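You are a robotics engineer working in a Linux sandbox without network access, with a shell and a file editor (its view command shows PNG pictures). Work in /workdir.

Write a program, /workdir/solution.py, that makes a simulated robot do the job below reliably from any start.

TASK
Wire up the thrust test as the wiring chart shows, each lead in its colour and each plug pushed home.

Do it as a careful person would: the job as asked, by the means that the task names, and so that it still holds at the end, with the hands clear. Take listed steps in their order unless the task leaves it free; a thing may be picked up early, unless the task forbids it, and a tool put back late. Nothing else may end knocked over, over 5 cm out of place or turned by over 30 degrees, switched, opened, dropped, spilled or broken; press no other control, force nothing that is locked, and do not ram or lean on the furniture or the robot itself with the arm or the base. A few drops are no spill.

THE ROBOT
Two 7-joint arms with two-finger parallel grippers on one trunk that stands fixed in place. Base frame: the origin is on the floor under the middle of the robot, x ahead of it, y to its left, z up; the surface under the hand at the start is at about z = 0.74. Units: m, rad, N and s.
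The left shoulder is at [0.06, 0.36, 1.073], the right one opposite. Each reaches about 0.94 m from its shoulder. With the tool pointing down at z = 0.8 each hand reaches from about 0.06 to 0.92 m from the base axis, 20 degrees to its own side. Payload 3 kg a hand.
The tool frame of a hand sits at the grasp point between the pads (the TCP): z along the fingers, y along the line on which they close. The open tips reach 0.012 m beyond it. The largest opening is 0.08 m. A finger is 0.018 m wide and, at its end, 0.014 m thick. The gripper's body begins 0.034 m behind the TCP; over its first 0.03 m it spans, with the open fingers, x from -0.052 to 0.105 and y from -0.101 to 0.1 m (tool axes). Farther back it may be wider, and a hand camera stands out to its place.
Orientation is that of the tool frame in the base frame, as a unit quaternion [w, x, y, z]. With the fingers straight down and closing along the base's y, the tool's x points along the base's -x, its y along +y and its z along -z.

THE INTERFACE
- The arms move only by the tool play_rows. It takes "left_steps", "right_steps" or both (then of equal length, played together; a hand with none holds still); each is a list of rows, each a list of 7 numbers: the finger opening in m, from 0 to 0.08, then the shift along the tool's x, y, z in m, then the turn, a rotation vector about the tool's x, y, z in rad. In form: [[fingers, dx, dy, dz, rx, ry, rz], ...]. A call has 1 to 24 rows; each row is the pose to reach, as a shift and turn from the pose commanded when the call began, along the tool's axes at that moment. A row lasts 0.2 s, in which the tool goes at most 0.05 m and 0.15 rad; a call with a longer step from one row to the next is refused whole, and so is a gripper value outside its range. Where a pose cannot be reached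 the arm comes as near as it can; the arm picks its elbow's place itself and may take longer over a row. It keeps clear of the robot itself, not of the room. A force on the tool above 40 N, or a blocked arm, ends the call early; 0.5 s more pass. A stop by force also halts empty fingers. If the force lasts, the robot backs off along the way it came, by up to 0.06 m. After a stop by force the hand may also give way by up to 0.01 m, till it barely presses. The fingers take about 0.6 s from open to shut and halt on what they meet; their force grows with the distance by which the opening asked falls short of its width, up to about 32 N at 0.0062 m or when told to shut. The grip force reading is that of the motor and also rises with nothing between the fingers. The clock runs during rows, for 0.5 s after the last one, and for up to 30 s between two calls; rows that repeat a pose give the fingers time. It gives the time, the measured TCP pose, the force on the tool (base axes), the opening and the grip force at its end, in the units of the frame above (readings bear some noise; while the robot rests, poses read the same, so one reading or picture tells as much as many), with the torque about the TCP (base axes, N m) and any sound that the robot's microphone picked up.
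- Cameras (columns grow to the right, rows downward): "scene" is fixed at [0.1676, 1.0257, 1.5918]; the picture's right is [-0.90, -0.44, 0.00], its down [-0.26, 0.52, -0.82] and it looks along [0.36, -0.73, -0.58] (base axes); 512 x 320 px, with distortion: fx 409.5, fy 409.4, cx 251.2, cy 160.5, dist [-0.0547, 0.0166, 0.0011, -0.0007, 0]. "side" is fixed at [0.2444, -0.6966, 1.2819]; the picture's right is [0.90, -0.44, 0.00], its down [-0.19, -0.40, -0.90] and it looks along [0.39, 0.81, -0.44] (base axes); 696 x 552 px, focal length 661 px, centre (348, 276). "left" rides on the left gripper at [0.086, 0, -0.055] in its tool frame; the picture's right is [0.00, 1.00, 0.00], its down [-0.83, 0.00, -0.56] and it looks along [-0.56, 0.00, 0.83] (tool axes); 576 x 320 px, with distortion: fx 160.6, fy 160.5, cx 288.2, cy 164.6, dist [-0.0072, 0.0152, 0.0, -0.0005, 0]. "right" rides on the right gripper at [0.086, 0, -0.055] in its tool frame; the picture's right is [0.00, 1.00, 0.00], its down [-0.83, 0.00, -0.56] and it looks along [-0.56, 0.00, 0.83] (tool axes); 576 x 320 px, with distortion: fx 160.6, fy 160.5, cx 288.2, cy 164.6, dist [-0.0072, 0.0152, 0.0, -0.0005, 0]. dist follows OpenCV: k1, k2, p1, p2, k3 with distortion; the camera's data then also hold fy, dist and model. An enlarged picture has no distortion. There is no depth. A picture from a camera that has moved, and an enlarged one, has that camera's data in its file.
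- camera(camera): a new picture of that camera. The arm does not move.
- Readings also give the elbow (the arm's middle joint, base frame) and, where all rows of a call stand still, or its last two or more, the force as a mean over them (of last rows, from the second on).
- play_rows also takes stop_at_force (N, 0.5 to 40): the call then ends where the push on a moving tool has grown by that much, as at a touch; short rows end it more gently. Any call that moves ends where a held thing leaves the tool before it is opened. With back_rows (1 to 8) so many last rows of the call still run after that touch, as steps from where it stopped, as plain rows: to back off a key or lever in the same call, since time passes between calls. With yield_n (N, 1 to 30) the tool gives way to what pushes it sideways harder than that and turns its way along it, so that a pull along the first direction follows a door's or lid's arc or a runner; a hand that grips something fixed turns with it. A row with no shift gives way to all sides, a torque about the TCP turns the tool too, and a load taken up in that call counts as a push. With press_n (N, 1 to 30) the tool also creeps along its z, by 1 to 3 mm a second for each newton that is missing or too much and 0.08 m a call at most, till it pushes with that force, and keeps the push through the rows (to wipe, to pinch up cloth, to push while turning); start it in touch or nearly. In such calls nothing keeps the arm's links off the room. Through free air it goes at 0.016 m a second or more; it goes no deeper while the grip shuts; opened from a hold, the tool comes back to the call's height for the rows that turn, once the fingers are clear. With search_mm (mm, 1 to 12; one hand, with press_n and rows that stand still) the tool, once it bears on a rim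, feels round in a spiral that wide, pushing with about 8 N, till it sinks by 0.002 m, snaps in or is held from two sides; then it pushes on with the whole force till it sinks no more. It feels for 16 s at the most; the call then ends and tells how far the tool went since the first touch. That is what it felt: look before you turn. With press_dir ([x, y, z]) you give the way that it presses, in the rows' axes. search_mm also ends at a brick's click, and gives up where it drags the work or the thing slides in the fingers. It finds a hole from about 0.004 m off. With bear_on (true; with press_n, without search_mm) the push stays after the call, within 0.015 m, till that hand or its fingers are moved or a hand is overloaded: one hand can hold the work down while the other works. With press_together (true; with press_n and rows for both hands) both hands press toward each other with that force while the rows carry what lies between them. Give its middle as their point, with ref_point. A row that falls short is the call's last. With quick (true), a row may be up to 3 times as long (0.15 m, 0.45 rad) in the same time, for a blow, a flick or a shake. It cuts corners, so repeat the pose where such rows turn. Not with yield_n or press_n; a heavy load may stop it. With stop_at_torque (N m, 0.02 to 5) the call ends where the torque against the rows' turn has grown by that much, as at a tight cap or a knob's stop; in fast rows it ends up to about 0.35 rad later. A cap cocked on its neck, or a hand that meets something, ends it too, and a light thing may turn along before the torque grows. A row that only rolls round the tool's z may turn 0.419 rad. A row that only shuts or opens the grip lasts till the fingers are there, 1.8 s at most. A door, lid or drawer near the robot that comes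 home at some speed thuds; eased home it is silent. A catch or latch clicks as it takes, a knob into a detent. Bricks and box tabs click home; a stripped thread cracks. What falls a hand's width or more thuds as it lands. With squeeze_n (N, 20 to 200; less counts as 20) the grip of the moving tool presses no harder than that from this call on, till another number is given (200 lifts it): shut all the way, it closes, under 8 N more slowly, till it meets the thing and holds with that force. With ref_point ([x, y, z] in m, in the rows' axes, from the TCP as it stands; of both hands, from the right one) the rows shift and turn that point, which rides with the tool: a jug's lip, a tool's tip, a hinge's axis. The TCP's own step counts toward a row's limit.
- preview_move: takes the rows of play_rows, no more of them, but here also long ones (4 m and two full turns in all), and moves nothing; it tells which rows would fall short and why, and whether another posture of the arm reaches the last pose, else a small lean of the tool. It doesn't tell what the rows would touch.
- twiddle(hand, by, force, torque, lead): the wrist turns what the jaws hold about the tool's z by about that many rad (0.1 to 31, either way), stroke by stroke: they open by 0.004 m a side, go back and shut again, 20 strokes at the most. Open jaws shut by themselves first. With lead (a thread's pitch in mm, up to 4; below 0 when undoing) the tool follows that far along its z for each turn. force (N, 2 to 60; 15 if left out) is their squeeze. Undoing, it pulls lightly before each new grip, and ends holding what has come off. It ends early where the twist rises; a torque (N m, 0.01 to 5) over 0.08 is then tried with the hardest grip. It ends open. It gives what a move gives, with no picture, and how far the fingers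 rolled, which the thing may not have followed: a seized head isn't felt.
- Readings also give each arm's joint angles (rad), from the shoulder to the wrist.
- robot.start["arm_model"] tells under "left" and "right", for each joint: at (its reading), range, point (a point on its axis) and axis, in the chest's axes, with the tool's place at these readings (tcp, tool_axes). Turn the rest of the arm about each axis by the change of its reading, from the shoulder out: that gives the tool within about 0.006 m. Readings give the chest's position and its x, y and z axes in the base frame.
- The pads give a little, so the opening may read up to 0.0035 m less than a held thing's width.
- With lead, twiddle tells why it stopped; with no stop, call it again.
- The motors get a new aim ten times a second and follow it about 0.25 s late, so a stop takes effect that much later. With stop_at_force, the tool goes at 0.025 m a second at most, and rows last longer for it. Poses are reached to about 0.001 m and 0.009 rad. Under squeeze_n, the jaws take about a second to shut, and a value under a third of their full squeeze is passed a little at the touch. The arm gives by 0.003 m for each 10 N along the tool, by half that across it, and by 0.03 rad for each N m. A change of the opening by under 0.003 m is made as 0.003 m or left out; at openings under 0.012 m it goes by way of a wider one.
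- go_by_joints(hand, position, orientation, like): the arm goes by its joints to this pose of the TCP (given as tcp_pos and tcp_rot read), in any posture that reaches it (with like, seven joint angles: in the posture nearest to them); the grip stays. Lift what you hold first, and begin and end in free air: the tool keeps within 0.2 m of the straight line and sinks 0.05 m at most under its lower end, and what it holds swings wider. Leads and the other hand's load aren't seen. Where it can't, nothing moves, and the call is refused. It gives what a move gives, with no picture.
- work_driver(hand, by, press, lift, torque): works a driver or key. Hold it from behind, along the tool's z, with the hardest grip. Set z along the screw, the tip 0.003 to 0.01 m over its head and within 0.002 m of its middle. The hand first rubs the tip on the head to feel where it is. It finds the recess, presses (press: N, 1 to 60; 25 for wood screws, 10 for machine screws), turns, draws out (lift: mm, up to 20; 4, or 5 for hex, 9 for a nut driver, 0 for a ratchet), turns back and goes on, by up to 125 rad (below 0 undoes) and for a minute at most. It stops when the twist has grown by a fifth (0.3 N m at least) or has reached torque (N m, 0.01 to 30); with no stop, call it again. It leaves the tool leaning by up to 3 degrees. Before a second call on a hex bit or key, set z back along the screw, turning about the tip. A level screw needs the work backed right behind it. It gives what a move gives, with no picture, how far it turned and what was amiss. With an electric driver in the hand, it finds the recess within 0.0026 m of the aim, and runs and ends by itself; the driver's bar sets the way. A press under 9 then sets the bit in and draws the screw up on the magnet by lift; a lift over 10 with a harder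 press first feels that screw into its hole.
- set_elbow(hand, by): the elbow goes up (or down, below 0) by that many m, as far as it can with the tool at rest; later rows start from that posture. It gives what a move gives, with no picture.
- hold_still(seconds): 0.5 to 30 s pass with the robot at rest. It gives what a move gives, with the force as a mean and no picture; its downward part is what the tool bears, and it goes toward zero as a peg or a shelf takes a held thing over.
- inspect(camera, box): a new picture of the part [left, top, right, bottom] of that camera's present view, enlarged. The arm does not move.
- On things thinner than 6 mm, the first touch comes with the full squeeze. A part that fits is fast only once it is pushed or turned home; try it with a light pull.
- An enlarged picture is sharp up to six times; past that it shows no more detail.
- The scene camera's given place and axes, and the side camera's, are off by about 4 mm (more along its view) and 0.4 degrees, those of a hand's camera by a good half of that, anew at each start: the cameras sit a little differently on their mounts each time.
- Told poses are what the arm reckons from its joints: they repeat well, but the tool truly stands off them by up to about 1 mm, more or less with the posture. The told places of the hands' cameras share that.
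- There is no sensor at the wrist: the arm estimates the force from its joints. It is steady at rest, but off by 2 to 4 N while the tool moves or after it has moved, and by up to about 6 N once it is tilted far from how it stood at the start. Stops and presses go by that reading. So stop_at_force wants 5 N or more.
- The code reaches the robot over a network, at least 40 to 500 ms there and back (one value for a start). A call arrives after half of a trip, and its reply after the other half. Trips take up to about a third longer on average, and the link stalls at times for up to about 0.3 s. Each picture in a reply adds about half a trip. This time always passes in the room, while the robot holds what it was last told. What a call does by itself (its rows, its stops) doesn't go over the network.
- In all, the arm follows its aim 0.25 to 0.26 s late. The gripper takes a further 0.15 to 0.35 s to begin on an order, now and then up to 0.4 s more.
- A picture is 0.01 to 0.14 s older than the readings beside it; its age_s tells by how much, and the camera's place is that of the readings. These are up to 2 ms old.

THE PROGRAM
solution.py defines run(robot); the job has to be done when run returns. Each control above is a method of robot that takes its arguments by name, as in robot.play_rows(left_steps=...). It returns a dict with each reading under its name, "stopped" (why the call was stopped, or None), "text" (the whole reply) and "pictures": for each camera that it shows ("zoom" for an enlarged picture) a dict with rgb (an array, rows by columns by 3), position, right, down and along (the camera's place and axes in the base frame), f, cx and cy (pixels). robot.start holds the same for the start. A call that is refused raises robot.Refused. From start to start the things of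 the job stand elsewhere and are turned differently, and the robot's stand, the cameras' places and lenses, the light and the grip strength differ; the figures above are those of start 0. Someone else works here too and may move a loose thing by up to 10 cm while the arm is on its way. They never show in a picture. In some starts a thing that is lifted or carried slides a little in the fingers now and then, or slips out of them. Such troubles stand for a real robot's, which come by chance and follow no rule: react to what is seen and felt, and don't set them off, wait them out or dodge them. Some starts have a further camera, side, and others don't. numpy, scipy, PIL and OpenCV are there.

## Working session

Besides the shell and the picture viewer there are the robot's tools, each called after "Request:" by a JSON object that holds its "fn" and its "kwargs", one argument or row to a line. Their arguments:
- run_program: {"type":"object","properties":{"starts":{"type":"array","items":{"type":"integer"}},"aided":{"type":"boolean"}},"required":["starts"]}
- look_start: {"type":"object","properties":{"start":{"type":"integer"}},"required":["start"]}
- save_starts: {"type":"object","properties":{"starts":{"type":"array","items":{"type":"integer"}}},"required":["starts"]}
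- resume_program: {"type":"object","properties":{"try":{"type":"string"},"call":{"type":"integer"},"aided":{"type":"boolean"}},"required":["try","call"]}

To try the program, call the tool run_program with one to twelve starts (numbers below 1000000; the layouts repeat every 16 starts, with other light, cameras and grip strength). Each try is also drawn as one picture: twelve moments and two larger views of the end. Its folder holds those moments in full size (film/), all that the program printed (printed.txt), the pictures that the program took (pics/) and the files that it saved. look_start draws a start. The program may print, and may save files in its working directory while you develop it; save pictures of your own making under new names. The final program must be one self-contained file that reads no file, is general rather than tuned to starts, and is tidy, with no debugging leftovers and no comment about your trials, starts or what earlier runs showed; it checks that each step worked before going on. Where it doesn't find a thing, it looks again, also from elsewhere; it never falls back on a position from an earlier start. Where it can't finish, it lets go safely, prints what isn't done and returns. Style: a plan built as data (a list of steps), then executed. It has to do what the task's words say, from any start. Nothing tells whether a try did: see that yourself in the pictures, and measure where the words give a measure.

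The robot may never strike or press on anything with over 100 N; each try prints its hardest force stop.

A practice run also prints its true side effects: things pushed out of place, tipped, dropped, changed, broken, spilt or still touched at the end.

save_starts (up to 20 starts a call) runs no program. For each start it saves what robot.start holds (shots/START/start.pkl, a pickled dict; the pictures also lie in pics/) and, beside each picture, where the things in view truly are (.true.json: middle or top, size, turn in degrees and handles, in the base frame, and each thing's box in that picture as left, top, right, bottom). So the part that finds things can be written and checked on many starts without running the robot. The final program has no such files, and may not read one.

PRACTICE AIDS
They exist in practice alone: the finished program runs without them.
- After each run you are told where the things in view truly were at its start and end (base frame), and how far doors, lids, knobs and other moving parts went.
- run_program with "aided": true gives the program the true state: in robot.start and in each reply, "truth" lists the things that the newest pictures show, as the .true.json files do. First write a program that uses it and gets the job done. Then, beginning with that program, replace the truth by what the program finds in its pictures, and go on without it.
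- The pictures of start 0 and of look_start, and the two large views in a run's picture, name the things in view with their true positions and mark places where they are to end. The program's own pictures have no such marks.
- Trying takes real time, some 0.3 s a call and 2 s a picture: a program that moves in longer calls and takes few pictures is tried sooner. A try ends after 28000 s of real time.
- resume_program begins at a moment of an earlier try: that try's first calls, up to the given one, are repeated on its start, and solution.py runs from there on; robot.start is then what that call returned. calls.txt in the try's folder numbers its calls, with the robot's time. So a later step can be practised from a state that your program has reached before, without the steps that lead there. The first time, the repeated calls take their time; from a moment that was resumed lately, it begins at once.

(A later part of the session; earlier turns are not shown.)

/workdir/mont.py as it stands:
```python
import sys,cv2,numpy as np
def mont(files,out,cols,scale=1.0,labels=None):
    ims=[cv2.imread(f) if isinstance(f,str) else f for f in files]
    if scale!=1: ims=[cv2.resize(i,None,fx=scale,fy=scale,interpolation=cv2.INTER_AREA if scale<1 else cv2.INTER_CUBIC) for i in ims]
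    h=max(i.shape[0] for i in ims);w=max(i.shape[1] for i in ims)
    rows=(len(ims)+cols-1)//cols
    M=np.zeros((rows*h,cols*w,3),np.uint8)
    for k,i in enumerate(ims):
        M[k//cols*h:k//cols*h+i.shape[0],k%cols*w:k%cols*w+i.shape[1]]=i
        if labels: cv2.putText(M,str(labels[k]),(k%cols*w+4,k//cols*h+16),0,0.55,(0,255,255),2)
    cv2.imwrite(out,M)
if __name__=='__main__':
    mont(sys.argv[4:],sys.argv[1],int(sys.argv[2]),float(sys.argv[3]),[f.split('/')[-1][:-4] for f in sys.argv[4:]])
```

```bash
cd /workdir && sed -n 305,600p src/e_job.py
```

```text
        """The loose ends of a lead that a survey shows, from left to right."""
        kind = kind_of(colour)
        fixed = [self.bench.seated(k) for k in range(len(SOCKETS))]
        plugs = self.loose_plugs(survey, kind)
        stops = [plug.behind(BODY + SLEEVE) for plug in plugs + fixed]
        ends = [End(plug, survey.trace(kind, plug, stops[:k] + stops[k + 1:])) for k, plug in enumerate(plugs)]
        if self.has_twin(colour):
            sign = 1 if colour == "white" else -1
            margins = [sign * (survey.whiteness(plug) - self.white_above[hand]) for plug in plugs]
            print("   pale", np.round(margins, 2), round(self.white_above[hand], 2))  # dev
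            ends = ([end for end, margin in zip(ends, margins) if margin > 0.04]
                    + [end for end, margin in zip(ends, margins) if 0 < margin <= 0.04])
        return sorted(ends[:len(self.open_sockets(colour))], key=lambda end: -self.bench.left(end.plug.middle))

    def locate(self, colour):
        """A survey with the lead's loose ends near its middle, and those ends; none if they show nowhere."""
        bench = self.bench
        seen = self.last_seen.get(colour, bench.sockets[list(self.chart[colour])].mean(0))
        places = [(bench.gap(seen), bench.left(seen) + self.elsewhere / 2)]
        places += [(gap, bench.left(seen) + aside) for gap in (0.16, 0.32) for aside in (0.15, -0.15, 0.0)]
        places += [(0.2, left) for left in (0.36, 0.12, -0.12, -0.36)]
        for count in range(len(places)):
            gap, left = places.pop(0)
            centre = bench.place(max(gap + 0.04, 0.16), np.clip(left, -0.45, 0.45), TABLE)
            hand = next(hand for hand in self.hands_for(centre)
                        if hand in self.white_above or not self.has_twin(colour))
            survey = self.survey(hand, centre)
            ends = self.ends_in(survey, colour, hand)
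            if ends:
                middle = self.last_seen[colour] = np.mean([end.plug.middle for end in ends], 0)
                off = max(abs(bench.left(middle) - left), 1.5 * (bench.gap(middle) - bench.gap(centre)))
                if (len(ends) == len(self.open_sockets(colour)) or count) and (off < 0.12 or count > 2):
                    if len(ends) == 2 and np.linalg.norm(ends[0].cable[-1] - ends[1].cable[0]) < 0.012:
                        self.lengths.setdefault(colour, np.clip(STRIDE * len(ends[0].cable), *CABLE_LENGTHS))
                    return survey, ends
                places.insert(0, (bench.gap(middle), bench.left(middle)))
        return None, []

    def follow(self, colour):
        """The same for a plug that lies hidden: it is where the cable from the lead's seated plug ends."""
        bench, anchor = self.bench, self.anchor(colour)
        if anchor:
            centre = bench.place(0.16, bench.left(anchor.shoulder) + 2 * self.elsewhere, TABLE)
            survey = self.survey(self.hands_for(centre)[0], centre)
            cable = survey.trace(kind_of(colour), anchor, [])[::-1]
            if len(cable) > 25:
                plug = Plug(np.r_[cable[0, :2], LYING], direction(heading(cable[0] - cable[4])))
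                return survey, End(plug, cable[6:], seen=False)
        raise Setback(f"no loose plug of the {colour} lead was found")

    # ---- taking and laying down

    def fits(self, grip):
        return self.bench.room(grip.pos, grip.rot, grip.opening) > 0.006 and grip.hand.reaches(grip.pos, grip.rot)

    def misses(self, grip):
        """How often the fingers have failed at this place."""
        return sum(np.linalg.norm((point - grip.point)[:2]) < 0.006 for point in self.missed_at)

    def can_take(self, grip, survey, colour):
        allowed = 25 if grip.on_plug else 8
        return grip.clutter(survey, kind_of(colour)) + 13 * self.misses(grip) <= allowed and self.fits(grip)

    def can_move(self, grip, target):
        """Whether the hand gets from one hold to the other without winding its wrist the long way round."""
        swing = grip.hand.arm.yaw(target.rot) - grip.hand.arm.yaw(grip.rot)
        return abs(swing - (target.yaw - grip.yaw)) < 1 and self.fits(target)

    def look_closely(self, grip, colour, plug):
        """Sees a loose plug once more on the way down to it, and gives the hold and the plug as they are then."""
        hand = grip.hand
        if plug.middle[2] < LYING + 0.005 and abs(plug.pitch) < 14:
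            level = direction(heading(plug.axis))
            plug = Plug(np.r_[plug.middle[:2], LYING] + level * BODY / 2, level)
        sights = []
        for up, rot in ((0.13, attitude(grip.yaw, 0)), (0.095, grip.rot)):
            hand.go((grip.pos + Z * up, rot))
            sights.append(self.sight(hand, plug.middle, 3))
        plug, share = fit_plug(sights, kind_of(colour), plug, (0.005, 0.005, 0.00003, 8, 0.1), 0.005)
        print(f"   close {share:.2f}")  # dev
        if share < 0.3:
            raise Setback(f"the {colour} plug is no longer where it was seen")
        return Grip.of_plug(hand, plug, grip.yaw - grip.forward, grip.lean, grip.behind), plug

    def take(self, grip, colour, plug=None):
        """Closes the fingers on a plug or a cable."""
        hand = self.use(grip.hand)
        self.missed_at.append(grip.point)
        self.verified.clear()
        hand.travel(np.r_[grip.pos[:2], FREE_HEIGHT], attitude(grip.yaw, 0))
        hand.opening, hand.clicked = grip.opening, False
        if plug and grip.on_plug:
            grip, plug = self.look_closely(grip, colour, plug)
        if not hand.go((grip.pos + Z * 0.095, grip.rot), (grip.pos + Z * 0.045, None), step=0.025):
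            raise Setback(f"the hand did not get above the {colour} lead")
        hand.go(*[(grip.pos + Z * up, grip.rot) for up in (0.014, 0.009, 0.005, 0.002, 0.0)], stop_at_force=8)
        if hand.told_pos[2] > grip.pos[2] + 0.0035 - grip.tip_height / 2:
            raise Setback(f"the hand met something on its way down to the {colour} lead")
        hand.set_fingers(0.0, squeeze_n=200 if grip.lean else 20)
        if not grip.widths[0] < hand.width < grip.widths[1]:
            raise Setback(f"the fingers closed to {hand.width * 1000:.1f} mm at the {colour} lead")
        self.missed_at.pop()
        self.held = grip
        return grip, plug

    def carry(self, hand, *waypoints):
        """Moves a held lead; slowly and ready to stop at a tug once there is a plugged lead for it to hang on."""
        return hand.go(*waypoints, **({"stop_at_force": 8} if self.plugged else {"step": 0.02}))

    def let_go(self, hand, opening=PLUG_OPENING):
        """Opens the fingers if they are shut, and wide once they are over the lead, so that it cannot wedge in them."""
        self.held = None
        if not hand.opening:
            hand.set_fingers(opening)
            hand.go((hand.pos + Z * 0.03 - hand.rot[:, 2] * [1, 1, 0] * 0.015, None), step=0.012)
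            hand.set_fingers(OPEN)
        hand.rise()
        hand.opening = OPEN

    def lay_down(self, hand):
        """Lets go on the table; of a plug so wide that it has room to spring round."""
        hand.go((np.r_[hand.pos[:2], TABLE + 0.017], None), stop_at_force=6)
        self.let_go(hand, 0.05 if self.held.on_plug else PLUG_OPENING)

    # ---- making room

    def pull_back(self, colour):
        """Draws a lead into its lane away from the instruments, where no plugged lead will hang over its plugs."""
        survey, ends = self.locate(colour)
        bench = self.bench
        way = STAGING_GAP - min((bench.gap(end.plug.shoulder) for end in ends), default=STAGING_GAP)
        if way < 0.03:
            return
        spots = sorted(((end, index) for end in ends for index in range(2, min(len(end.cable) - 2, 55))),
                       key=lambda spot: -bench.gap(spot[0].cable[spot[1]]))
        for end, index in spots:
            for grip in end.grips(self.hands_for(end.cable[index])[0], index):
                if self.can_take(grip, survey, colour):
                    bend = bench.left(spots[0][0].cable[spots[0][1]])
                    aside = np.clip(self.lanes.get(colour, bend) - bend, -0.07, 0.07)
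                    print(f"{colour} pull back {way:.3f} aside {aside:.3f} at {index} of {len(end.cable)}, best {spots[0][1]}")  # dev
                    self.take(grip, colour)
                    lifted, shift = grip.pos + Z * 0.015, bench.leftward * aside - bench.inward * way
                    self.carry(grip.hand, (lifted - bench.inward * 0.01, None),
                               (lifted + shift + bench.inward * way / 2, None), (lifted + shift, None))
                    self.lay_down(grip.hand)
                    self.last_seen[colour] = self.last_seen[colour] - bench.inward * way
                    return

    def pull_back_beside(self, colour):
        """Does that again for the loose neighbours of a lead, which its wiring may have dragged along."""
        for other, lane in self.lanes.items():
            if len(self.open_sockets(other)) == 2 and 0 < abs(lane - self.lanes.get(colour, lane)) < 1.9 * LANE:
                self.pull_back(other)

    def way_over(self, grip, course, cost):
        """Poses for a held plug along a course of (gap, aside, height, lean), in the cheapest lane within reach."""
        bench, facing = self.bench, attitude(grip.forward, 0).T @ attitude(grip.yaw, 0)
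        for left in sorted(np.arange(-0.36, 0.37, 0.02), key=cost):
            way = [(bench.place(gap, left + aside, TABLE + up), attitude(bench.yaw, lean) @ facing)
                   for gap, aside, up, lean in course]
            if all(grip.hand.reaches(*pose) for pose in way):
                print(f"   lane {left:.2f}")  # dev
                return way
        raise Setback("there is no place to lay a lead out")

    def lay_out(self, hand, colour, side):
        """Lifts a lead clear by the plug in the hand, so that it untwists, and lays it down as an open U."""
        bench, grip, length = self.bench, self.held, self.lengths.get(colour, LONGEST_CABLE)
        top, fall = length + 0.075, length / 2 + 0.07
        half = 0.037 * side
        course = [(0.12, -half, top + 0.07, 28), (0.09, -half, top, 24),
                  (0.09 + 0.8 * fall, -half, top - fall, 18), (0.205, half, 0.04, grip.lean)]
        here, goal = bench.left(hand.pos), bench.left(bench.sockets[list(self.chart[colour])].mean(0))
        others = np.array([bench.left(place) for other, place in self.last_seen.items()
                           if other != colour and self.open_sockets(other)])
        print(f"   lay out {colour} from {here:.2f} length {length:.3f}", np.round(others, 2))  # dev
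        up = self.way_over(grip, course[:1], lambda left: abs(left - half - here))
        down = self.way_over(grip, course, lambda left: 0.1 * abs(left - goal) - abs(left - others).min(initial=0.14))
        if not hand.go((hand.pos + Z * 0.1, None), *up, *down, stop_at_force=10):
            raise Setback(f"the {colour} lead did not come free")
        self.last_seen[colour] = np.r_[hand.pos[:2], LYING]
        self.lay_down(hand)

    def untangle(self, survey, colour, ends):
        """Lays a loose lead out anew if its legs cross or another lies across it. True if it did."""
        ends = sorted(ends, key=lambda end: end.overlaid(survey, kind_of(colour)))
        if self.anchor(colour) or self.untangled.count(colour) > 1:
            return False
        if ends[-1].overlaid(survey, kind_of(colour)) or len(ends) == 2 and ends[0].crosses(ends[1]):
            hands = sorted(self.hands, key=lambda hand: -hand.arm.sign * self.last_seen[colour][1])
            for hand, behind, turn, end in product(hands, (GRIP_BEHIND, 0.006, 0.027), (0, 180), ends):
                grip = Grip.of_plug(hand, end.plug, turn, 0, behind)
                if self.can_take(grip, survey, colour):
                    print(f"{colour} untangle behind {behind} turn {turn} {hand.side} side {end.side}", [end.overlaid(survey, kind_of(colour)) for end in ends])  # dev
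                    self.take(grip, colour, end.plug)
                    self.untangled.append(colour)
                    self.lay_out(hand, colour, end.side)
                    return True
        return False

    def awkwardness(self, plug, socket, survey, clearance):
        """How badly a plug would lie there for being taken to its socket."""
        bench = self.bench
        gap, left = bench.gap(plug.middle), bench.left(plug.middle)
        free = survey.read(clearance, plug.behind(np.array([[0.0], [GRIP_BEHIND], [BODY]])), 0.03).min()
        cost = 25 * max(0.0, 0.042 - free) + 10 * max(0.0, 0.1 - gap) + 1.5 * max(0.0, gap - 0.17)
        cost += 0.15 * sum(np.linalg.norm(plug.middle - place) < 0.03 for place in self.laid_at[-3:])
        cost += 0.5 * abs(left - bench.left(bench.sockets[socket])) + 10 * max(0.0, abs(left) - 0.42)
        return cost + 0.002 * abs(wrap(heading(plug.axis) - bench.yaw))

    def strain(self, colour, grip, target):
        """How far a move takes a hold beyond what the cable from the lead's seated plug allows."""
        anchor, along = self.anchor(colour), grip.behind - BODY - SLEEVE
        if anchor is None:
            return 0.0
        root = anchor.behind(BODY + SLEEVE)
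        now, then = (np.linalg.norm(hold.point + direction(hold.forward) * min(along, 0.0) - root)
                     for hold in (grip, target))
        return max(0.0, then - max(now, self.lengths.get(colour, SHORTEST_CABLE) - max(along, 0.0) - 0.03))

    def moves_by_plug(self, grip, socket):
        """Ways to lift a plug and lay it down so that it springs back to point at the instruments.

        Gives (cost, the hold then, the plug then)."""
        bench = self.bench
        turn = wrap(bench.yaw - grip.forward)
        for gap in np.arange(0.1, 0.25, 0.02):
            for left in bench.left(bench.sockets[socket]) + np.arange(-0.2, 0.21, 0.02):
                plug = Plug(bench.place(gap, left, LYING), bench.inward)
                for cost, more in ((0.0, np.clip(0.55 * turn, -40, 40)), (0.3, 0.0)):
                    target = grip.moved(plug.behind(grip.behind), turn + more)
                    yield cost + 6 * abs(grip.behind - GRIP_BEHIND), target, plug

    @staticmethod
    def moves_by_cable(grip, end):
        """The same for towing it by its cable, so that it trails behind the hand."""
        tail = (end.plug.middle - grip.point) * [1, 1, 0]
        length = np.linalg.norm(tail)
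        for angle in range(-100, 101, 25):
            for way in (0.04, 0.065, 0.095, 0.13):
                turn = angle - 2 * np.degrees(np.arctan(np.tan(np.radians(angle) / 2) * np.exp(-way / length)))
                target = grip.moved(grip.point + direction(heading(-tail) + angle) * way, turn)
                axis = direction(heading(end.plug.axis) + turn)
                middle = target.point + direction(heading(tail) + turn) * length + Z * BODY_RADIUS
                yield 0.2 + way + 3 * grip.behind + 0.002 * abs(angle), target, Plug(middle + axis * BODY / 2, axis)

    def rearrange(self, survey, colour, end, socket):
        """Moves a plug that cannot be taken as it lies to a better place, by its body or by its cable."""
        hands, clearance = self.hands_for(end.plug.middle), end.clearance(survey, kind_of(colour))
        by_plug = [Grip.of_plug(hand, end.plug, turn, 0, behind) for hand in hands for turn in (0, 180)
                   for behind in (GRIP_BEHIND, 0.006, 0.027, -0.012) if end.seen]
        by_cable = [grip for index in range(3, min(len(end.cable) - 2, 56), 2)
                    for grip in end.grips(hands[0], index, (0, -30, 30))]
        moves, places = [], {}
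        for grip in by_plug + by_cable:
            clutter = grip.clutter(survey, kind_of(colour))
            if clutter < 120 and self.fits(grip):
                risk = 0.02 * clutter + 0.01 * abs(grip.skew) + 0.6 * self.misses(grip) + 0.05 * hands.index(grip.hand)
                ways = self.moves_by_plug(grip, socket) if grip.on_plug else self.moves_by_cable(grip, end)
                for cost, target, plug in ways:
                    place = (*plug.shoulder, *plug.axis)
                    if place not in places:
                        places[place] = self.awkwardness(plug, socket, survey, clearance)
                    total = risk + cost + places[place] + 30 * self.strain(colour, grip, target)
                    moves.append((total, grip, target, plug))
        costs = [move[0] for move in moves]
        for index in np.argsort(costs)[:600]:
            _, grip, target, plug = moves[index]
            if self.can_move(grip, target):
                print(f"   rearrange behind {grip.behind:.3f} clutter {grip.clutter(survey, kind_of(colour)):.0f} cost {costs[index]:.2f} by {(target.point - grip.point).round(3)} turn {target.yaw - grip.yaw:.0f} -> gap {self.bench.gap(plug.shoulder):.3f} left {self.bench.left(plug.shoulder):.3f} yaw {heading(plug.axis):.0f}")  # dev
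                grip, _ = self.take(grip, colour, end.plug)
                lift = Z * (0.05 if grip.on_plug else 0.016)
                self.last_seen[colour] = plug.middle
                self.laid_at.append(plug.middle)
                self.carry(grip.hand, (grip.pos + lift, None), (target.pos + lift, target.rot))
                return self.lay_down(grip.hand)
        raise Setback(f"the {colour} lead cannot be taken anywhere")

    # ---- plugging in

    def left_before(self, colour, socket):
        """Where to hold a plug before its socket: a little toward the lead's other one, to leave the cable slack."""
        sockets = self.bench.sockets
        return self.bench.left(0.6 * sockets[socket] + 0.4 * sockets[list(self.chart[colour])].mean(0))

    def way_up(self, hand):
        """The way on which a held plug gets to the carrying height without touching those in the sockets."""
        lifted = hand.pos + Z * 0.014
        free = lifted - self.bench.inward * max(0.0, CLEAR_GAP - self.bench.gap(lifted))
        return [(lifted, None), (free, None), (np.r_[free[:2], CARRY_HEIGHT], None)]

    def look_at_hold(self, hand, colour, socket, expected):
        """Brings the held plug before its socket and sees, against the table, where it sits between the fingers."""
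        bench = self.bench
        pos = bench.place(0.16, self.left_before(colour, socket), TABLE + 0.072)
```

```bash
cd /workdir && cat src/a_core.py
```

```text
"""Wires up the thrust test: reads the chart, then plugs in every lead with the hands' cameras as guide."""
from dataclasses import dataclass
from itertools import product

import cv2
import numpy as np
from scipy import ndimage
from scipy.optimize import least_squares, linear_sum_assignment
from scipy.spatial.transform import Rotation

X, Y, Z = np.eye(3)
TABLE = 0.74

# The hand camera in the tool frame: its place, and its right, down and along axes as rows.
CAMERA_AT = np.array([0.086, 0.0, -0.055])
CAMERA_AXES = Rotation.from_matrix([[0, 1, 0], [-0.8271, 0, -0.5621], [-0.5621, 0, 0.8271]]).as_matrix()
OPEN = 0.08
FREE_HEIGHT = TABLE + 0.19


class Setback(Exception):
    """A step did not work; it may be tried again."""


def unit(v):
    return np.asarray(v, float) / max(np.linalg.norm(v), 1e-12)


def wrap(degrees):
    return (degrees + 180) % 360 - 180


def heading(v):
    return float(np.degrees(np.arctan2(v[1], v[0])))


def direction(yaw, rise=0.0):
    a, b = np.broadcast_arrays(np.radians(yaw), np.radians(rise))
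    return np.stack([np.cos(a) * np.cos(b), np.sin(a) * np.cos(b), np.sin(b)], -1)


def attitude(yaw, lean):
    """Tool axes with the fingers leaning `lean` degrees from straight down toward `yaw`, the camera behind."""
    return Rotation.from_euler("ZY", [yaw, -lean], degrees=True).as_matrix() @ np.diag([-1.0, 1.0, -1.0])


def sample(image, uv):
    """Interpolated picture values at the pixel places uv (..., 2)."""
    uv = np.asarray(uv, np.float32)
    flat = uv.reshape(-1, 2)
    padded = np.zeros((-(-len(flat) // 1024) * 1024, 2), np.float32)
    padded[:len(flat)] = flat
    out = cv2.remap(image, padded.reshape(-1, 1024, 2), None, cv2.INTER_LINEAR, borderMode=cv2.BORDER_REPLICATE)
    return out.reshape(-1, *image.shape[2:])[:len(flat)].reshape(uv.shape[:-1] + image.shape[2:])


class View:
    """An enlarged picture of a hand camera, with the place of the camera and of the tool that carries it."""

    def __init__(self, picture, mount_error, told_mount):
        self.rgb = np.asarray(picture["rgb"], np.float32)
        self.axes = Rotation.from_matrix([picture["right"], picture["down"], picture["along"]]).as_matrix()
        self.f = picture["f"]
        self.centre = np.array([picture["cx"], picture["cy"]])
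        self.size = np.array(self.rgb.shape[1::-1])
        self.tool_rot = self.axes.T @ CAMERA_AXES
        self.tool_pos = np.asarray(picture["position"]) - self.tool_rot @ told_mount
        self.pos = self.tool_pos + self.tool_rot @ (CAMERA_AT + mount_error)

    def project(self, points):
        local = (points - self.pos) @ self.axes.T
        return self.centre + self.f * local[..., :2] / np.maximum(local[..., 2:], 1e-4)

    def contains(self, uv, margin=1.0):
        return np.all((uv >= margin) & (uv <= self.size - 1 - margin), axis=-1)

    def ray(self, uv):
        xy = (np.asarray(uv) - self.centre) / self.f
        return np.concatenate([xy, np.ones(xy.shape[:-1] + (1,))], -1) @ self.axes

    def on_plane(self, uv, point, normal):
        ray = self.ray(uv)
        return self.pos + ray * (((point - self.pos) @ normal) / (ray @ normal))[..., None]

    def rectify(self, origin, per_column, per_row, columns, rows):
        """The picture as it lies on a plane, and where on that plane it shows anything."""
        u, v = np.meshgrid(np.arange(columns), np.arange(rows))
        uv = self.project(origin + u[..., None] * per_column + v[..., None] * per_row)
        return sample(self.rgb, uv), self.contains(uv)


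class Arm:
    """The joints of one arm: which poses it reaches with its elbow up, and with what angles."""

    def __init__(self, start, side):
        model = start["arm_model"][side]
        self.sign = 1 if side == "left" else -1
        chest, origin = np.array(start["chest axes"]), np.array(start["chest position"])
        self.rest, self.limits = np.array(model["at"]), np.array(model["range"]).T + [[0.06], [-0.06]]
        self.points, self.axes = np.array(model["point"]) @ chest + origin, np.array(model["axis"]) @ chest
        self.tcp, self.rot = np.array(model["tcp"]) @ chest + origin, (np.array(model["tool_axes"]) @ chest).T
        self.limits[0, 3] = 0.55

    def pose(self, joints):
        """The tool's place and axes, and how they follow each joint."""
        turns = Rotation.from_rotvec(self.axes * (joints - self.rest)[:, None]).as_matrix()
        rot, shift, points, axes = np.eye(3), np.zeros(3), [], []
        for point, axis, turn in zip(self.points, self.axes, turns):
            points.append(rot @ point + shift)
            axes.append(rot @ axis)
            rot = rot @ turn
            shift = points[-1] - rot @ point
        pos = rot @ self.tcp + shift
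        return pos, rot @ self.rot, np.hstack([np.cross(axes, pos - points), 0.3 * np.array(axes)]).T

    def yaw(self, rot):
        """The heading of an attitude, counted within the range that this wrist turns through."""
        return wrap(heading(rot[:, 1]) - 90 + 60 * self.sign) - 60 * self.sign

    def solve(self, pos, rot):
        """Joint angles for a pose, or None where it is out of reach."""
        joints = self.rest.copy()
        joints[6] += np.radians(self.yaw(rot) - self.yaw(self.rot)) * self.axes[6, 2]
        for _ in range(40):
            at, axes, follows = self.pose(joints)
            error = np.r_[pos - at, 0.3 * Rotation.from_matrix(rot @ axes.T).as_rotvec()]
            if np.linalg.norm(error) < 0.0005:
                return joints
            follows = np.delete(follows, 2, 1)
            change = np.linalg.solve(follows.T @ follows + 1e-4 * np.eye(6), follows.T @ error)
            change *= min(1.0, 0.4 / np.abs(change).max())
            joints = np.clip(joints + np.insert(change, 2, -joints[2]), *self.limits)
        return None


class Hand:
    """One arm, moved to poses given in the base frame."""

    def __init__(self, robot, side):
        self.robot, self.side = robot, side
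        self.arm = Arm(robot.start, side)
        self.lens = robot.start["pictures"][side]
        self.mount_error, self.white = np.zeros(3), np.zeros(3)
        self.opening, self.clicked = OPEN, False
        self.read(robot.start)
        self.pos, self.rot = self.told_pos, self.told_rot
        self.told_mount = self.rot.T @ (self.lens["position"] - self.pos)

    def read(self, reply):
        w, x, y, z = reply[self.side + "_tcp_rot"]
        self.told_rot = Rotation.from_quat([x, y, z, w]).as_matrix()
        self.told_pos = np.array(reply[self.side + "_tcp_pos"])
        self.force = np.array(reply[self.side + "_ft_force"])
        self.width = reply[self.side + "_grip_width"]
        self.stopped = reply["stopped"]
        self.clicked |= "snap" in str(reply.get("heard"))

    def rows(self, poses):
        return [[float(v) for v in (self.opening, *self.rot.T @ (pos - self.pos),
                                    *Rotation.from_matrix(self.rot.T @ rot).as_rotvec())] for pos, rot in poses]

    def play(self, poses, **options):
        """Plays the poses as rows. True if the hand got to the last one."""
        for first in range(0, len(poses), 18):
            part = poses[first:first + 18]
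            self.read(self.robot.play_rows(**{self.side + "_steps": self.rows(part)}, **options))
            self.pos, self.rot = part[-1]
            off = Rotation.from_matrix(self.rot.T @ self.told_rot).magnitude()
            if self.stopped or np.linalg.norm(self.told_pos - self.pos) > 0.004 or off > 0.03:
                self.pos, self.rot = self.told_pos, self.told_rot
                return False
        return True

    def path(self, waypoints, step):
        """Poses along straight lines through the waypoints (place, attitude or None)."""
        poses, pos, rot = [], self.pos, self.rot
        for to_pos, to_rot in waypoints:
            to_pos, to_rot = np.asarray(to_pos, float), rot if to_rot is None else to_rot
            yaw, to_yaw = self.arm.yaw(rot), self.arm.yaw(to_rot)
            spin = Rotation.from_euler("z", to_yaw - yaw, degrees=True)
            rest = Rotation.from_matrix((spin.as_matrix() @ rot).T @ to_rot).as_rotvec()
            angle = np.radians(abs(to_yaw - yaw)) + np.linalg.norm(rest)
            count = int(max(1, np.ceil(np.linalg.norm(to_pos - pos) / step), np.ceil(angle / 0.14)))
            for share in np.arange(1, count + 1) / count:
                turn = Rotation.from_euler("z", (to_yaw - yaw) * share, degrees=True).as_matrix()
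                poses.append((pos + (to_pos - pos) * share,
                              turn @ rot @ Rotation.from_rotvec(rest * share).as_matrix()))
            pos, rot = to_pos, to_rot
        return poses

    def go(self, *waypoints, step=0.045, **options):
        return self.play(self.path(waypoints, step), **options)

    def shift(self, by, **options):
        return self.go((self.pos + by, None), **options)

    def reaches(self, pos, rot):
        return self.arm.solve(pos, rot) is not None

    def rise(self):
        """Straight up to where nothing on the bench is in the way."""
        if self.pos[2] < FREE_HEIGHT - 0.005:
            self.shift(Z * (FREE_HEIGHT - self.pos[2]))

    def travel(self, pos, rot):
        """Through the free air to a pose there, arriving with the elbow up."""
        self.rise()
        joints = self.arm.solve(pos, rot)
        if joints is not None:
            x, y, z, w = Rotation.from_matrix(rot).as_quat()
            try:
                self.read(self.robot.go_by_joints(hand=self.side, position=pos.tolist(), orientation=[w, x, y, z],
                                                  like=joints.tolist()))
                self.pos, self.rot = self.told_pos, self.told_rot
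                if np.linalg.norm(self.pos - pos) < 0.005:
                    return True
            except self.robot.Refused:
                pass
        return self.go((pos, rot))

    def set_fingers(self, opening, **options):
        self.opening = opening
        self.play([(self.pos, self.rot)] * 6, **options)

    def look(self, point, zoom):
        """An enlarged picture around a point. It also tells where the tool stands."""
        local = CAMERA_AXES @ (self.rot.T @ (np.asarray(point) - self.pos) - CAMERA_AT - self.mount_error)
        size = np.array(self.lens["rgb"].shape[1::-1])
        middle = self.lens["f"] * local[:2] / max(local[2], 1e-3) + [self.lens["cx"], self.lens["cy"]]
        half = size / zoom / 2
        middle = np.clip(middle, half, size - half)
        box = [int(round(v)) for v in (*(middle - half), *(middle + half))]
        picture = self.robot.inspect(camera=self.side, box=box)["pictures"]["zoom"]
        view = View(picture, self.mount_error, self.told_mount)
        self.pos, self.rot = view.tool_pos, view.tool_rot
        return view
```

Request:
{"fn": "run_program", "kwargs": {
  "starts": [3010,3009,3012,3018,3014,3021]
}}

```text
start 3010: the program ran to its end; ended at 1428 s after 821 calls; force stops 0; side effects: none; picture: runs/030_start3010/film.png
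truly, at the start (base frame, m): black lead middle [0.643, 0.389, 0.743]; black plug middle [0.713, 0.456, 0.746], turned -61.0 degrees; black plug middle [0.739, 0.41, 0.746], turned -64.0 degrees; green lead middle [0.655, 0.342, 0.745]; green plug middle [0.764, 0.326, 0.746], turned -109.0 degrees; green plug middle [0.74, 0.283, 0.746], turned -109.0 degrees; red lead middle [0.598, 0.192, 0.743]; red plug middle [0.685, 0.233, 0.746], turned -80.0 degrees; red plug middle [0.694, 0.182, 0.746], turned -80.0 degrees; yellow lead middle [0.612, 0.079, 0.742]; yellow plug middle [0.703, 0.124, 0.746], turned -79.0 degrees; yellow plug middle [0.714, 0.073, 0.746], turned -79.0 degrees; white lead middle [0.63, -0.024, 0.742]; white plug middle [0.73, 0.03, 0.746], turned -75.0 degrees; white plug middle [0.744, -0.02, 0.746], turned -75.0 degrees; blue lead middle [0.621, -0.101, 0.743]
truly, at the end (base frame, m): black lead middle [0.715, 0.313, 0.762]; black plug middle [0.8, 0.383, 0.78], turned -90.0 degrees; black plug middle [0.8, 0.259, 0.78], turned -90.0 degrees; green lead middle [0.726, 0.045, 0.768]; green plug middle [0.8, 0.173, 0.78], turned -90.0 degrees; green plug middle [0.8, -0.072, 0.78], turned -90.0 degrees; red lead middle [0.713, 0.368, 0.762]; red plug middle [0.8, 0.426, 0.78], turned -90.0 degrees; red plug middle [0.8, 0.302, 0.78], turned -90.0 degrees; yellow lead middle [0.721, 0.112, 0.762]; yellow plug middle [0.8, 0.216, 0.78], turned -90.0 degrees; yellow plug middle [0.8, 0.014, 0.78], turned -90.0 degrees; white lead middle [0.722, -0.055, 0.764]; white plug middle [0.798, 0.087, 0.78], turned -89.0 degrees; white plug middle [0.798, -0.198, 0.78], turned -91.0 degrees; blue lead middle [0.718, 0.054, 0.762]
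All plugs are home.

start 3009: the program ran to its end; ended at 1443 s after 817 calls; force stops 0; side effects: none; picture: runs/030_start3009/film.png
truly, at the start (base frame, m): black lead middle [0.504, 0.344, 0.744]; black plug middle [0.567, 0.416, 0.746], turned -54.0 degrees; black plug middle [0.591, 0.384, 0.747], turned -50.0 degrees; green lead middle [0.532, 0.306, 0.744]; green plug middle [0.64, 0.306, 0.746], turned -103.0 degrees; green plug middle [0.625, 0.258, 0.746], turned -105.0 degrees; red lead middle [0.502, 0.194, 0.743]; red plug middle [0.6, 0.199, 0.746], turned -103.0 degrees; red plug middle [0.588, 0.148, 0.746], turned -103.0 degrees; yellow lead middle [0.636, 0.036, 0.746]; yellow plug middle [0.706, 0.104, 0.746], turned -54.0 degrees; yellow plug middle [0.737, 0.062, 0.746], turned -54.0 degrees; white lead middle [0.533, 0.021, 0.742]; white plug middle [0.646, -0.002, 0.746], turned -114.0 degrees; white plug middle [0.624, -0.049, 0.746], turned -114.0 degrees; blue lead middle [0.636, -0.151, 0.743]
truly, at the end (base frame, m): black lead middle [0.665, 0.313, 0.762]; black plug middle [0.75, 0.383, 0.78], turned -90.0 degrees; black plug middle [0.75, 0.259, 0.78], turned -90.0 degrees; green lead middle [0.685, 0.047, 0.806]; green plug middle [0.75, -0.072, 0.78], turned -90.0 degrees; green plug middle [0.75, 0.173, 0.78], turned 90.0 degrees; red lead middle [0.664, 0.368, 0.761]; red plug middle [0.75, 0.426, 0.78], turned -90.0 degrees; red plug middle [0.75, 0.302, 0.78], turned -90.0 degrees; yellow lead middle [0.67, 0.115, 0.762]; yellow plug middle [0.75, 0.216, 0.78], turned -90.0 degrees; yellow plug middle [0.75, 0.014, 0.78], turned -90.0 degrees; white lead middle [0.672, -0.055, 0.764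]; white plug middle [0.748, 0.087, 0.78], turned -90.0 degrees; white plug middle [0.748, -0.199, 0.78], turned -90.0 degrees; blue lead middle [0.667, 0.054, 0.764]
All plugs are home.

start 3012: the program ran to its end; ended at 1730 s after 808 calls; force stops 0; side effects: none; picture: runs/030_start3012/film.png
truly, at the start (base frame, m): black lead middle [0.629, 0.33, 0.743]; black plug middle [0.724, 0.349, 0.746], turned -94.0 degrees; black plug middle [0.72, 0.298, 0.746], turned -94.0 degrees; green lead middle [0.597, 0.189, 0.742]; green plug middle [0.688, 0.245, 0.746], turned -73.0 degrees; green plug middle [0.704, 0.195, 0.746], turned -73.0 degrees; red lead middle [0.664, 0.104, 0.743]; red plug middle [0.761, 0.112, 0.746], turned -101.0 degrees; red plug middle [0.751, 0.061, 0.746], turned -101.0 degrees; yellow lead middle [0.641, -0.009, 0.742]; yellow plug middle [0.742, 0.007, 0.746], turned -96.0 degrees; yellow plug middle [0.736, -0.045, 0.746], turned -96.0 degrees; white lead middle [0.627, -0.122, 0.743]; white plug middle [0.735, -0.087, 0.746], turned -81.0 degrees; white plug middle [0.741, -0.133, 0.746], turned -92.0 degrees; blue lead middle [0.611, -0.142, 0.745]
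truly, at the end (base frame, m): black lead middle [0.713, 0.219, 0.761]; black plug middle [0.8, 0.283, 0.78], turned -90.0 degrees; black plug middle [0.8, 0.159, 0.78], turned -90.0 degrees; green lead middle [0.726, -0.055, 0.768]; green plug middle [0.8, 0.073, 0.78], turned -90.0 degrees; green plug middle [0.8, -0.172, 0.78], turned -90.0 degrees; red lead middle [0.713, 0.269, 0.762]; red plug middle [0.8, 0.326, 0.78], turned -90.0 degrees; red plug middle [0.8, 0.202, 0.78], turned -90.0 degrees; yellow lead middle [0.72, 0.012, 0.762]; yellow plug middle [0.8, 0.116, 0.78], turned -90.0 degrees; yellow plug middle [0.8, -0.086, 0.78], turned -90.0 degrees; white lead middle [0.724, -0.155, 0.764]; white plug middle [0.798, -0.013, 0.78], turned -89.0 degrees; white plug middle [0.798, -0.299, 0.78], turned -90.0 degrees; blue lead middle [0.721, -0.039, 0.763]
Setback: the hand did not get above the blue lead.
All plugs are home.

start 3018: the program ran to its end; ended at 1745 s after 834 calls; force stops 0; side effects: none; picture: runs/030_start3018/film.png
truly, at the start (base frame, m): black lead middle [0.6, 0.328, 0.743]; black plug middle [0.678, 0.386, 0.746], turned -69.0 degrees; black plug middle [0.697, 0.337, 0.746], turned -69.0 degrees; green lead middle [0.514, 0.206, 0.742]; green plug middle [0.601, 0.269, 0.746], turned -68.0 degrees; green plug middle [0.62, 0.221, 0.746], turned -68.0 degrees; red lead middle [0.555, 0.116, 0.743]; red plug middle [0.644, 0.156, 0.746], turned -80.0 degrees; red plug middle [0.644, 0.129, 0.747], turned -60.0 degrees; yellow lead middle [0.623, 0.064, 0.745]; yellow plug middle [0.722, 0.059, 0.746], turned -104.0 degrees; yellow plug middle [0.711, 0.008, 0.746], turned -111.0 degrees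; white lead middle [0.523, -0.061, 0.742]; white plug middle [0.639, -0.04, 0.746], turned -85.0 degrees; white plug middle [0.628, -0.056, 0.746], turned -77.0 degrees; blue lead middle [0.572, -0.128, 0.743]
truly, at the end (base frame, m): black lead middle [0.664, 0.264, 0.762]; black plug middle [0.75, 0.334, 0.78], turned -90.0 degrees; black plug middle [0.75, 0.21, 0.78], turned -90.0 degrees; green lead middle [0.676, -0.004, 0.768]; green plug middle [0.75, 0.124, 0.78], turned -90.0 degrees; green plug middle [0.75, -0.121, 0.78], turned -90.0 degrees; red lead middle [0.663, 0.318, 0.762]; red plug middle [0.75, 0.376, 0.78], turned -90.0 degrees; red plug middle [0.75, 0.253, 0.78], turned -90.0 degrees; yellow lead middle [0.67, 0.063, 0.761]; yellow plug middle [0.75, 0.166, 0.78], turned -90.0 degrees; yellow plug middle [0.75, -0.035, 0.78], turned -90.0 degrees; white lead middle [0.672, -0.105, 0.764]; white plug middle [0.748, 0.037, 0.78], turned -89.0 degrees; white plug middle [0.748, -0.248, 0.78], turned -91.0 degrees; blue lead middle [0.67, 0.008, 0.763]
Setback: the green plug did not get to its socket.
All plugs are home.

start 3014: the program ran to its end; ended at 1292 s after 749 calls; force stops 0; side effects: none; picture: runs/030_start3014/film.png
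truly, at the start (base frame, m): black lead middle [0.531, 0.434, 0.743]; black plug middle [0.627, 0.42, 0.746], turned -113.0 degrees; black plug middle [0.607, 0.373, 0.746], turned -113.0 degrees; green lead middle [0.559, 0.293, 0.742]; green plug middle [0.659, 0.329, 0.746], turned -84.0 degrees; green plug middle [0.665, 0.277, 0.746], turned -84.0 degrees; red lead middle [0.581, 0.149, 0.743]; red plug middle [0.658, 0.208, 0.746], turned -68.0 degrees; red plug middle [0.678, 0.16, 0.746], turned -68.0 degrees; yellow lead middle [0.55, 0.053, 0.742]; yellow plug middle [0.638, 0.107, 0.746], turned -73.0 degrees; yellow plug middle [0.653, 0.057, 0.746], turned -73.0 degrees; white lead middle [0.612, 0.019, 0.744]; white plug middle [0.728, 0.033, 0.746], turned -103.0 degrees; white plug middle [0.717, -0.018, 0.746], turned -103.0 degrees; blue lead middle [0.579, -0.085, 0.743]
truly, at the end (base frame, m): black lead middle [0.663, 0.318, 0.761]; black plug middle [0.75, 0.383, 0.78], turned -90.0 degrees; black plug middle [0.75, 0.259, 0.78], turned -90.0 degrees; green lead middle [0.676, 0.044, 0.768]; green plug middle [0.75, 0.173, 0.78], turned -90.0 degrees; green plug middle [0.75, -0.072, 0.78], turned -90.0 degrees; red lead middle [0.663, 0.368, 0.762]; red plug middle [0.75, 0.426, 0.78], turned -90.0 degrees; red plug middle [0.75, 0.302, 0.78], turned -90.0 degrees; yellow lead middle [0.671, 0.112, 0.762]; yellow plug middle [0.75, 0.216, 0.78], turned -90.0 degrees; yellow plug middle [0.75, 0.014, 0.78], turned -90.0 degrees; white lead middle [0.672, -0.057, 0.764]; white plug middle [0.748, 0.087, 0.78], turned -89.0 degrees; white plug middle [0.748, -0.198, 0.78], turned -91.0 degrees; blue lead middle [0.667, 0.054, 0.762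]
All plugs are home.

start 3021: the program ran to its end; ended at 1389 s after 750 calls; force stops 0; side effects: none; picture: runs/030_start3021/film.png
truly, at the start (base frame, m): black lead middle [0.559, 0.425, 0.743]; black plug middle [0.631, 0.491, 0.746], turned -62.0 degrees; black plug middle [0.655, 0.445, 0.746], turned -62.0 degrees; green lead middle [0.542, 0.355, 0.742]; green plug middle [0.648, 0.365, 0.746], turned -99.0 degrees; green plug middle [0.64, 0.314, 0.746], turned -99.0 degrees; red lead middle [0.515, 0.261, 0.744]; red plug middle [0.613, 0.253, 0.747], turned -108.0 degrees; red plug middle [0.591, 0.203, 0.746], turned -112.0 degrees; yellow lead middle [0.623, 0.251, 0.742]; yellow plug middle [0.72, 0.222, 0.746], turned -123.0 degrees; yellow plug middle [0.694, 0.177, 0.746], turned -121.0 degrees; white lead middle [0.603, 0.031, 0.742]; white plug middle [0.714, 0.06, 0.746], turned -89.0 degrees; white plug middle [0.716, 0.008, 0.746], turned -89.0 degrees; blue lead middle [0.592, -0.109, 0.743]
truly, at the end (base frame, m): black lead middle [0.664, 0.367, 0.761]; black plug middle [0.75, 0.433, 0.78], turned -90.0 degrees; black plug middle [0.75, 0.309, 0.78], turned -90.0 degrees; green lead middle [0.676, 0.095, 0.767]; green plug middle [0.75, 0.223, 0.78], turned -90.0 degrees; green plug middle [0.75, -0.022, 0.78], turned -90.0 degrees; red lead middle [0.663, 0.419, 0.762]; red plug middle [0.75, 0.476, 0.78], turned -90.0 degrees; red plug middle [0.75, 0.352, 0.78], turned -90.0 degrees; yellow lead middle [0.67, 0.167, 0.761]; yellow plug middle [0.75, 0.266, 0.78], turned -90.0 degrees; yellow plug middle [0.75, 0.064, 0.78], turned -90.0 degrees; white lead middle [0.672, -0.005, 0.762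]; white plug middle [0.748, 0.137, 0.78], turned -89.0 degrees; white plug middle [0.748, -0.148, 0.78], turned -91.0 degrees; blue lead middle [0.668, 0.104, 0.761]
All plugs are home.
```

View /workdir/runs/030_start3009/film.png

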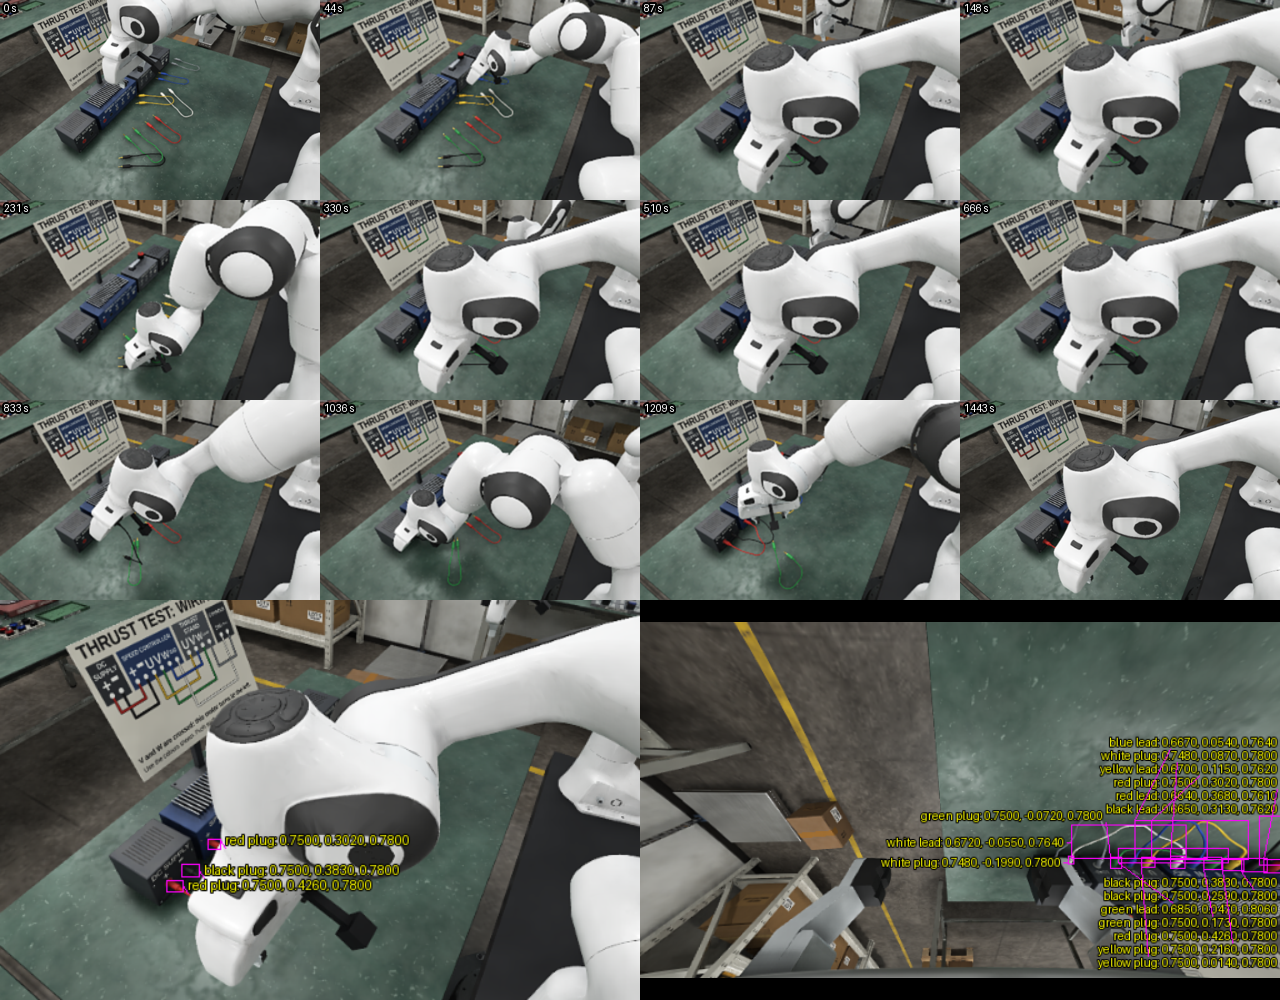

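```bash
cd /workdir && cp solution.py sol_v6.py && ls runs/030_start3009 runs/030_start3009/film && cat t37.py && cat t61.py
```

```text
runs/030_start3009:
calls.txt
film
film.png
pics
printed.txt
solution.py

runs/030_start3009/film:
00_0s.png
01_44s.png
02_87s.png
03_148s.png
04_231s.png
05_330s.png
06_510s.png
07_666s.png
08_833s.png
09_1036s.png
10_1209s.png
11_1443s.png
# run, first call, last call, every nth: the program's own pictures
import sys,glob,cv2,re,json,numpy as np
from mont import mont
d='runs/'+sys.argv[1];a,b=int(sys.argv[2]),int(sys.argv[3]);step=int(sys.argv[4]) if len(sys.argv)>4 else 1
T={int(l.split()[0]):l.split()[1] for l in open(d+'/calls.txt')}
fs=sorted((int(re.search(r'(\d+)_zoom',f).group(1)),f) for f in glob.glob(d+'/pics/*_zoom.png'))
fs=[f for f in fs if a<=f[0]<=b][::step][:30]
mont([np.ascontiguousarray(cv2.imread(f)[::-1,::-1]) for n,f in fs],'v/a.png',5,0.66,['%d %ss'%(n,T.get(n)) for n,f in fs])
import pickle,sys,numpy as np
from scipy.spatial.transform import Rotation as R
np.set_printoptions(precision=1,suppress=True,linewidth=200)
calls=pickle.load(open('runs/'+sys.argv[1]+'/log.pkl','rb'))[1]
for rng in sys.argv[2:]:
  a,b=map(int,rng.split(':'))
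  for c in calls:
    if a<=c['n']<=b and c['name']=='play_rows':
        side='left' if 'left_steps' in c['args'] else 'right';rows=c['args'][side+'_steps'];r=c['reply']
        w,x,y,z=r[side+'_tcp_rot'];rot=R.from_quat([x,y,z,w])
        print(c['n'],len(rows),'by',rot.apply(rows[-1][1:4])*1000,'stop',c['args'].get('stop_at_force'),'->',np.array(r[side+'_tcp_pos'])*1000,'lean %.1f'%rot.as_euler('ZYX',degrees=True)[1],np.array(r[side+'_ft_force']),'w %.1f'%(1000*r[side+'_grip_width']),r[side+'_finger_force'],str(r['stopped'])[:90],r.get('heard'))
  print()
```

```bash
cd /workdir && cat > t70.py <<'EOF'
# the last close-ups of blue and grey (sockets 6, 9, 11, 13) of runs given by prefix
import sys,glob,cv2,re,numpy as np
from mont import mont
ims,labs=[],[]
for d in sorted(glob.glob('runs/'+sys.argv[1]+'*')):
    fs=sorted((int(re.search(r'(\d+)_zoom',f).group(1)),f) for f in glob.glob(d+'/pics/*_zoom.png'))
    for k in (-15,-11,-9,-5,-1):
        n,f=fs[k];ims.append(np.ascontiguousarray(cv2.imread(f)[::-1,::-1]));labs.append('%s %d'%(d[-4:],n))
mont(ims,'v/a.png',5,0.66,labs)
EOF
python3 t70.py 030; tail -40 runs/030_start3012/calls.txt | head -10; grep -n "stop" runs/030_start3012/calls.txt | head -3
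```

```text
769 1680.7 s play_rows
770 1681.0 s inspect
771 1682.5 s play_rows
772 1682.8 s inspect
773 1684.5 s play_rows
774 1684.8 s inspect
775 1687.0 s play_rows
776 1687.3 s inspect
777 1689.8 s play_rows
778 1690.1 s inspect
```

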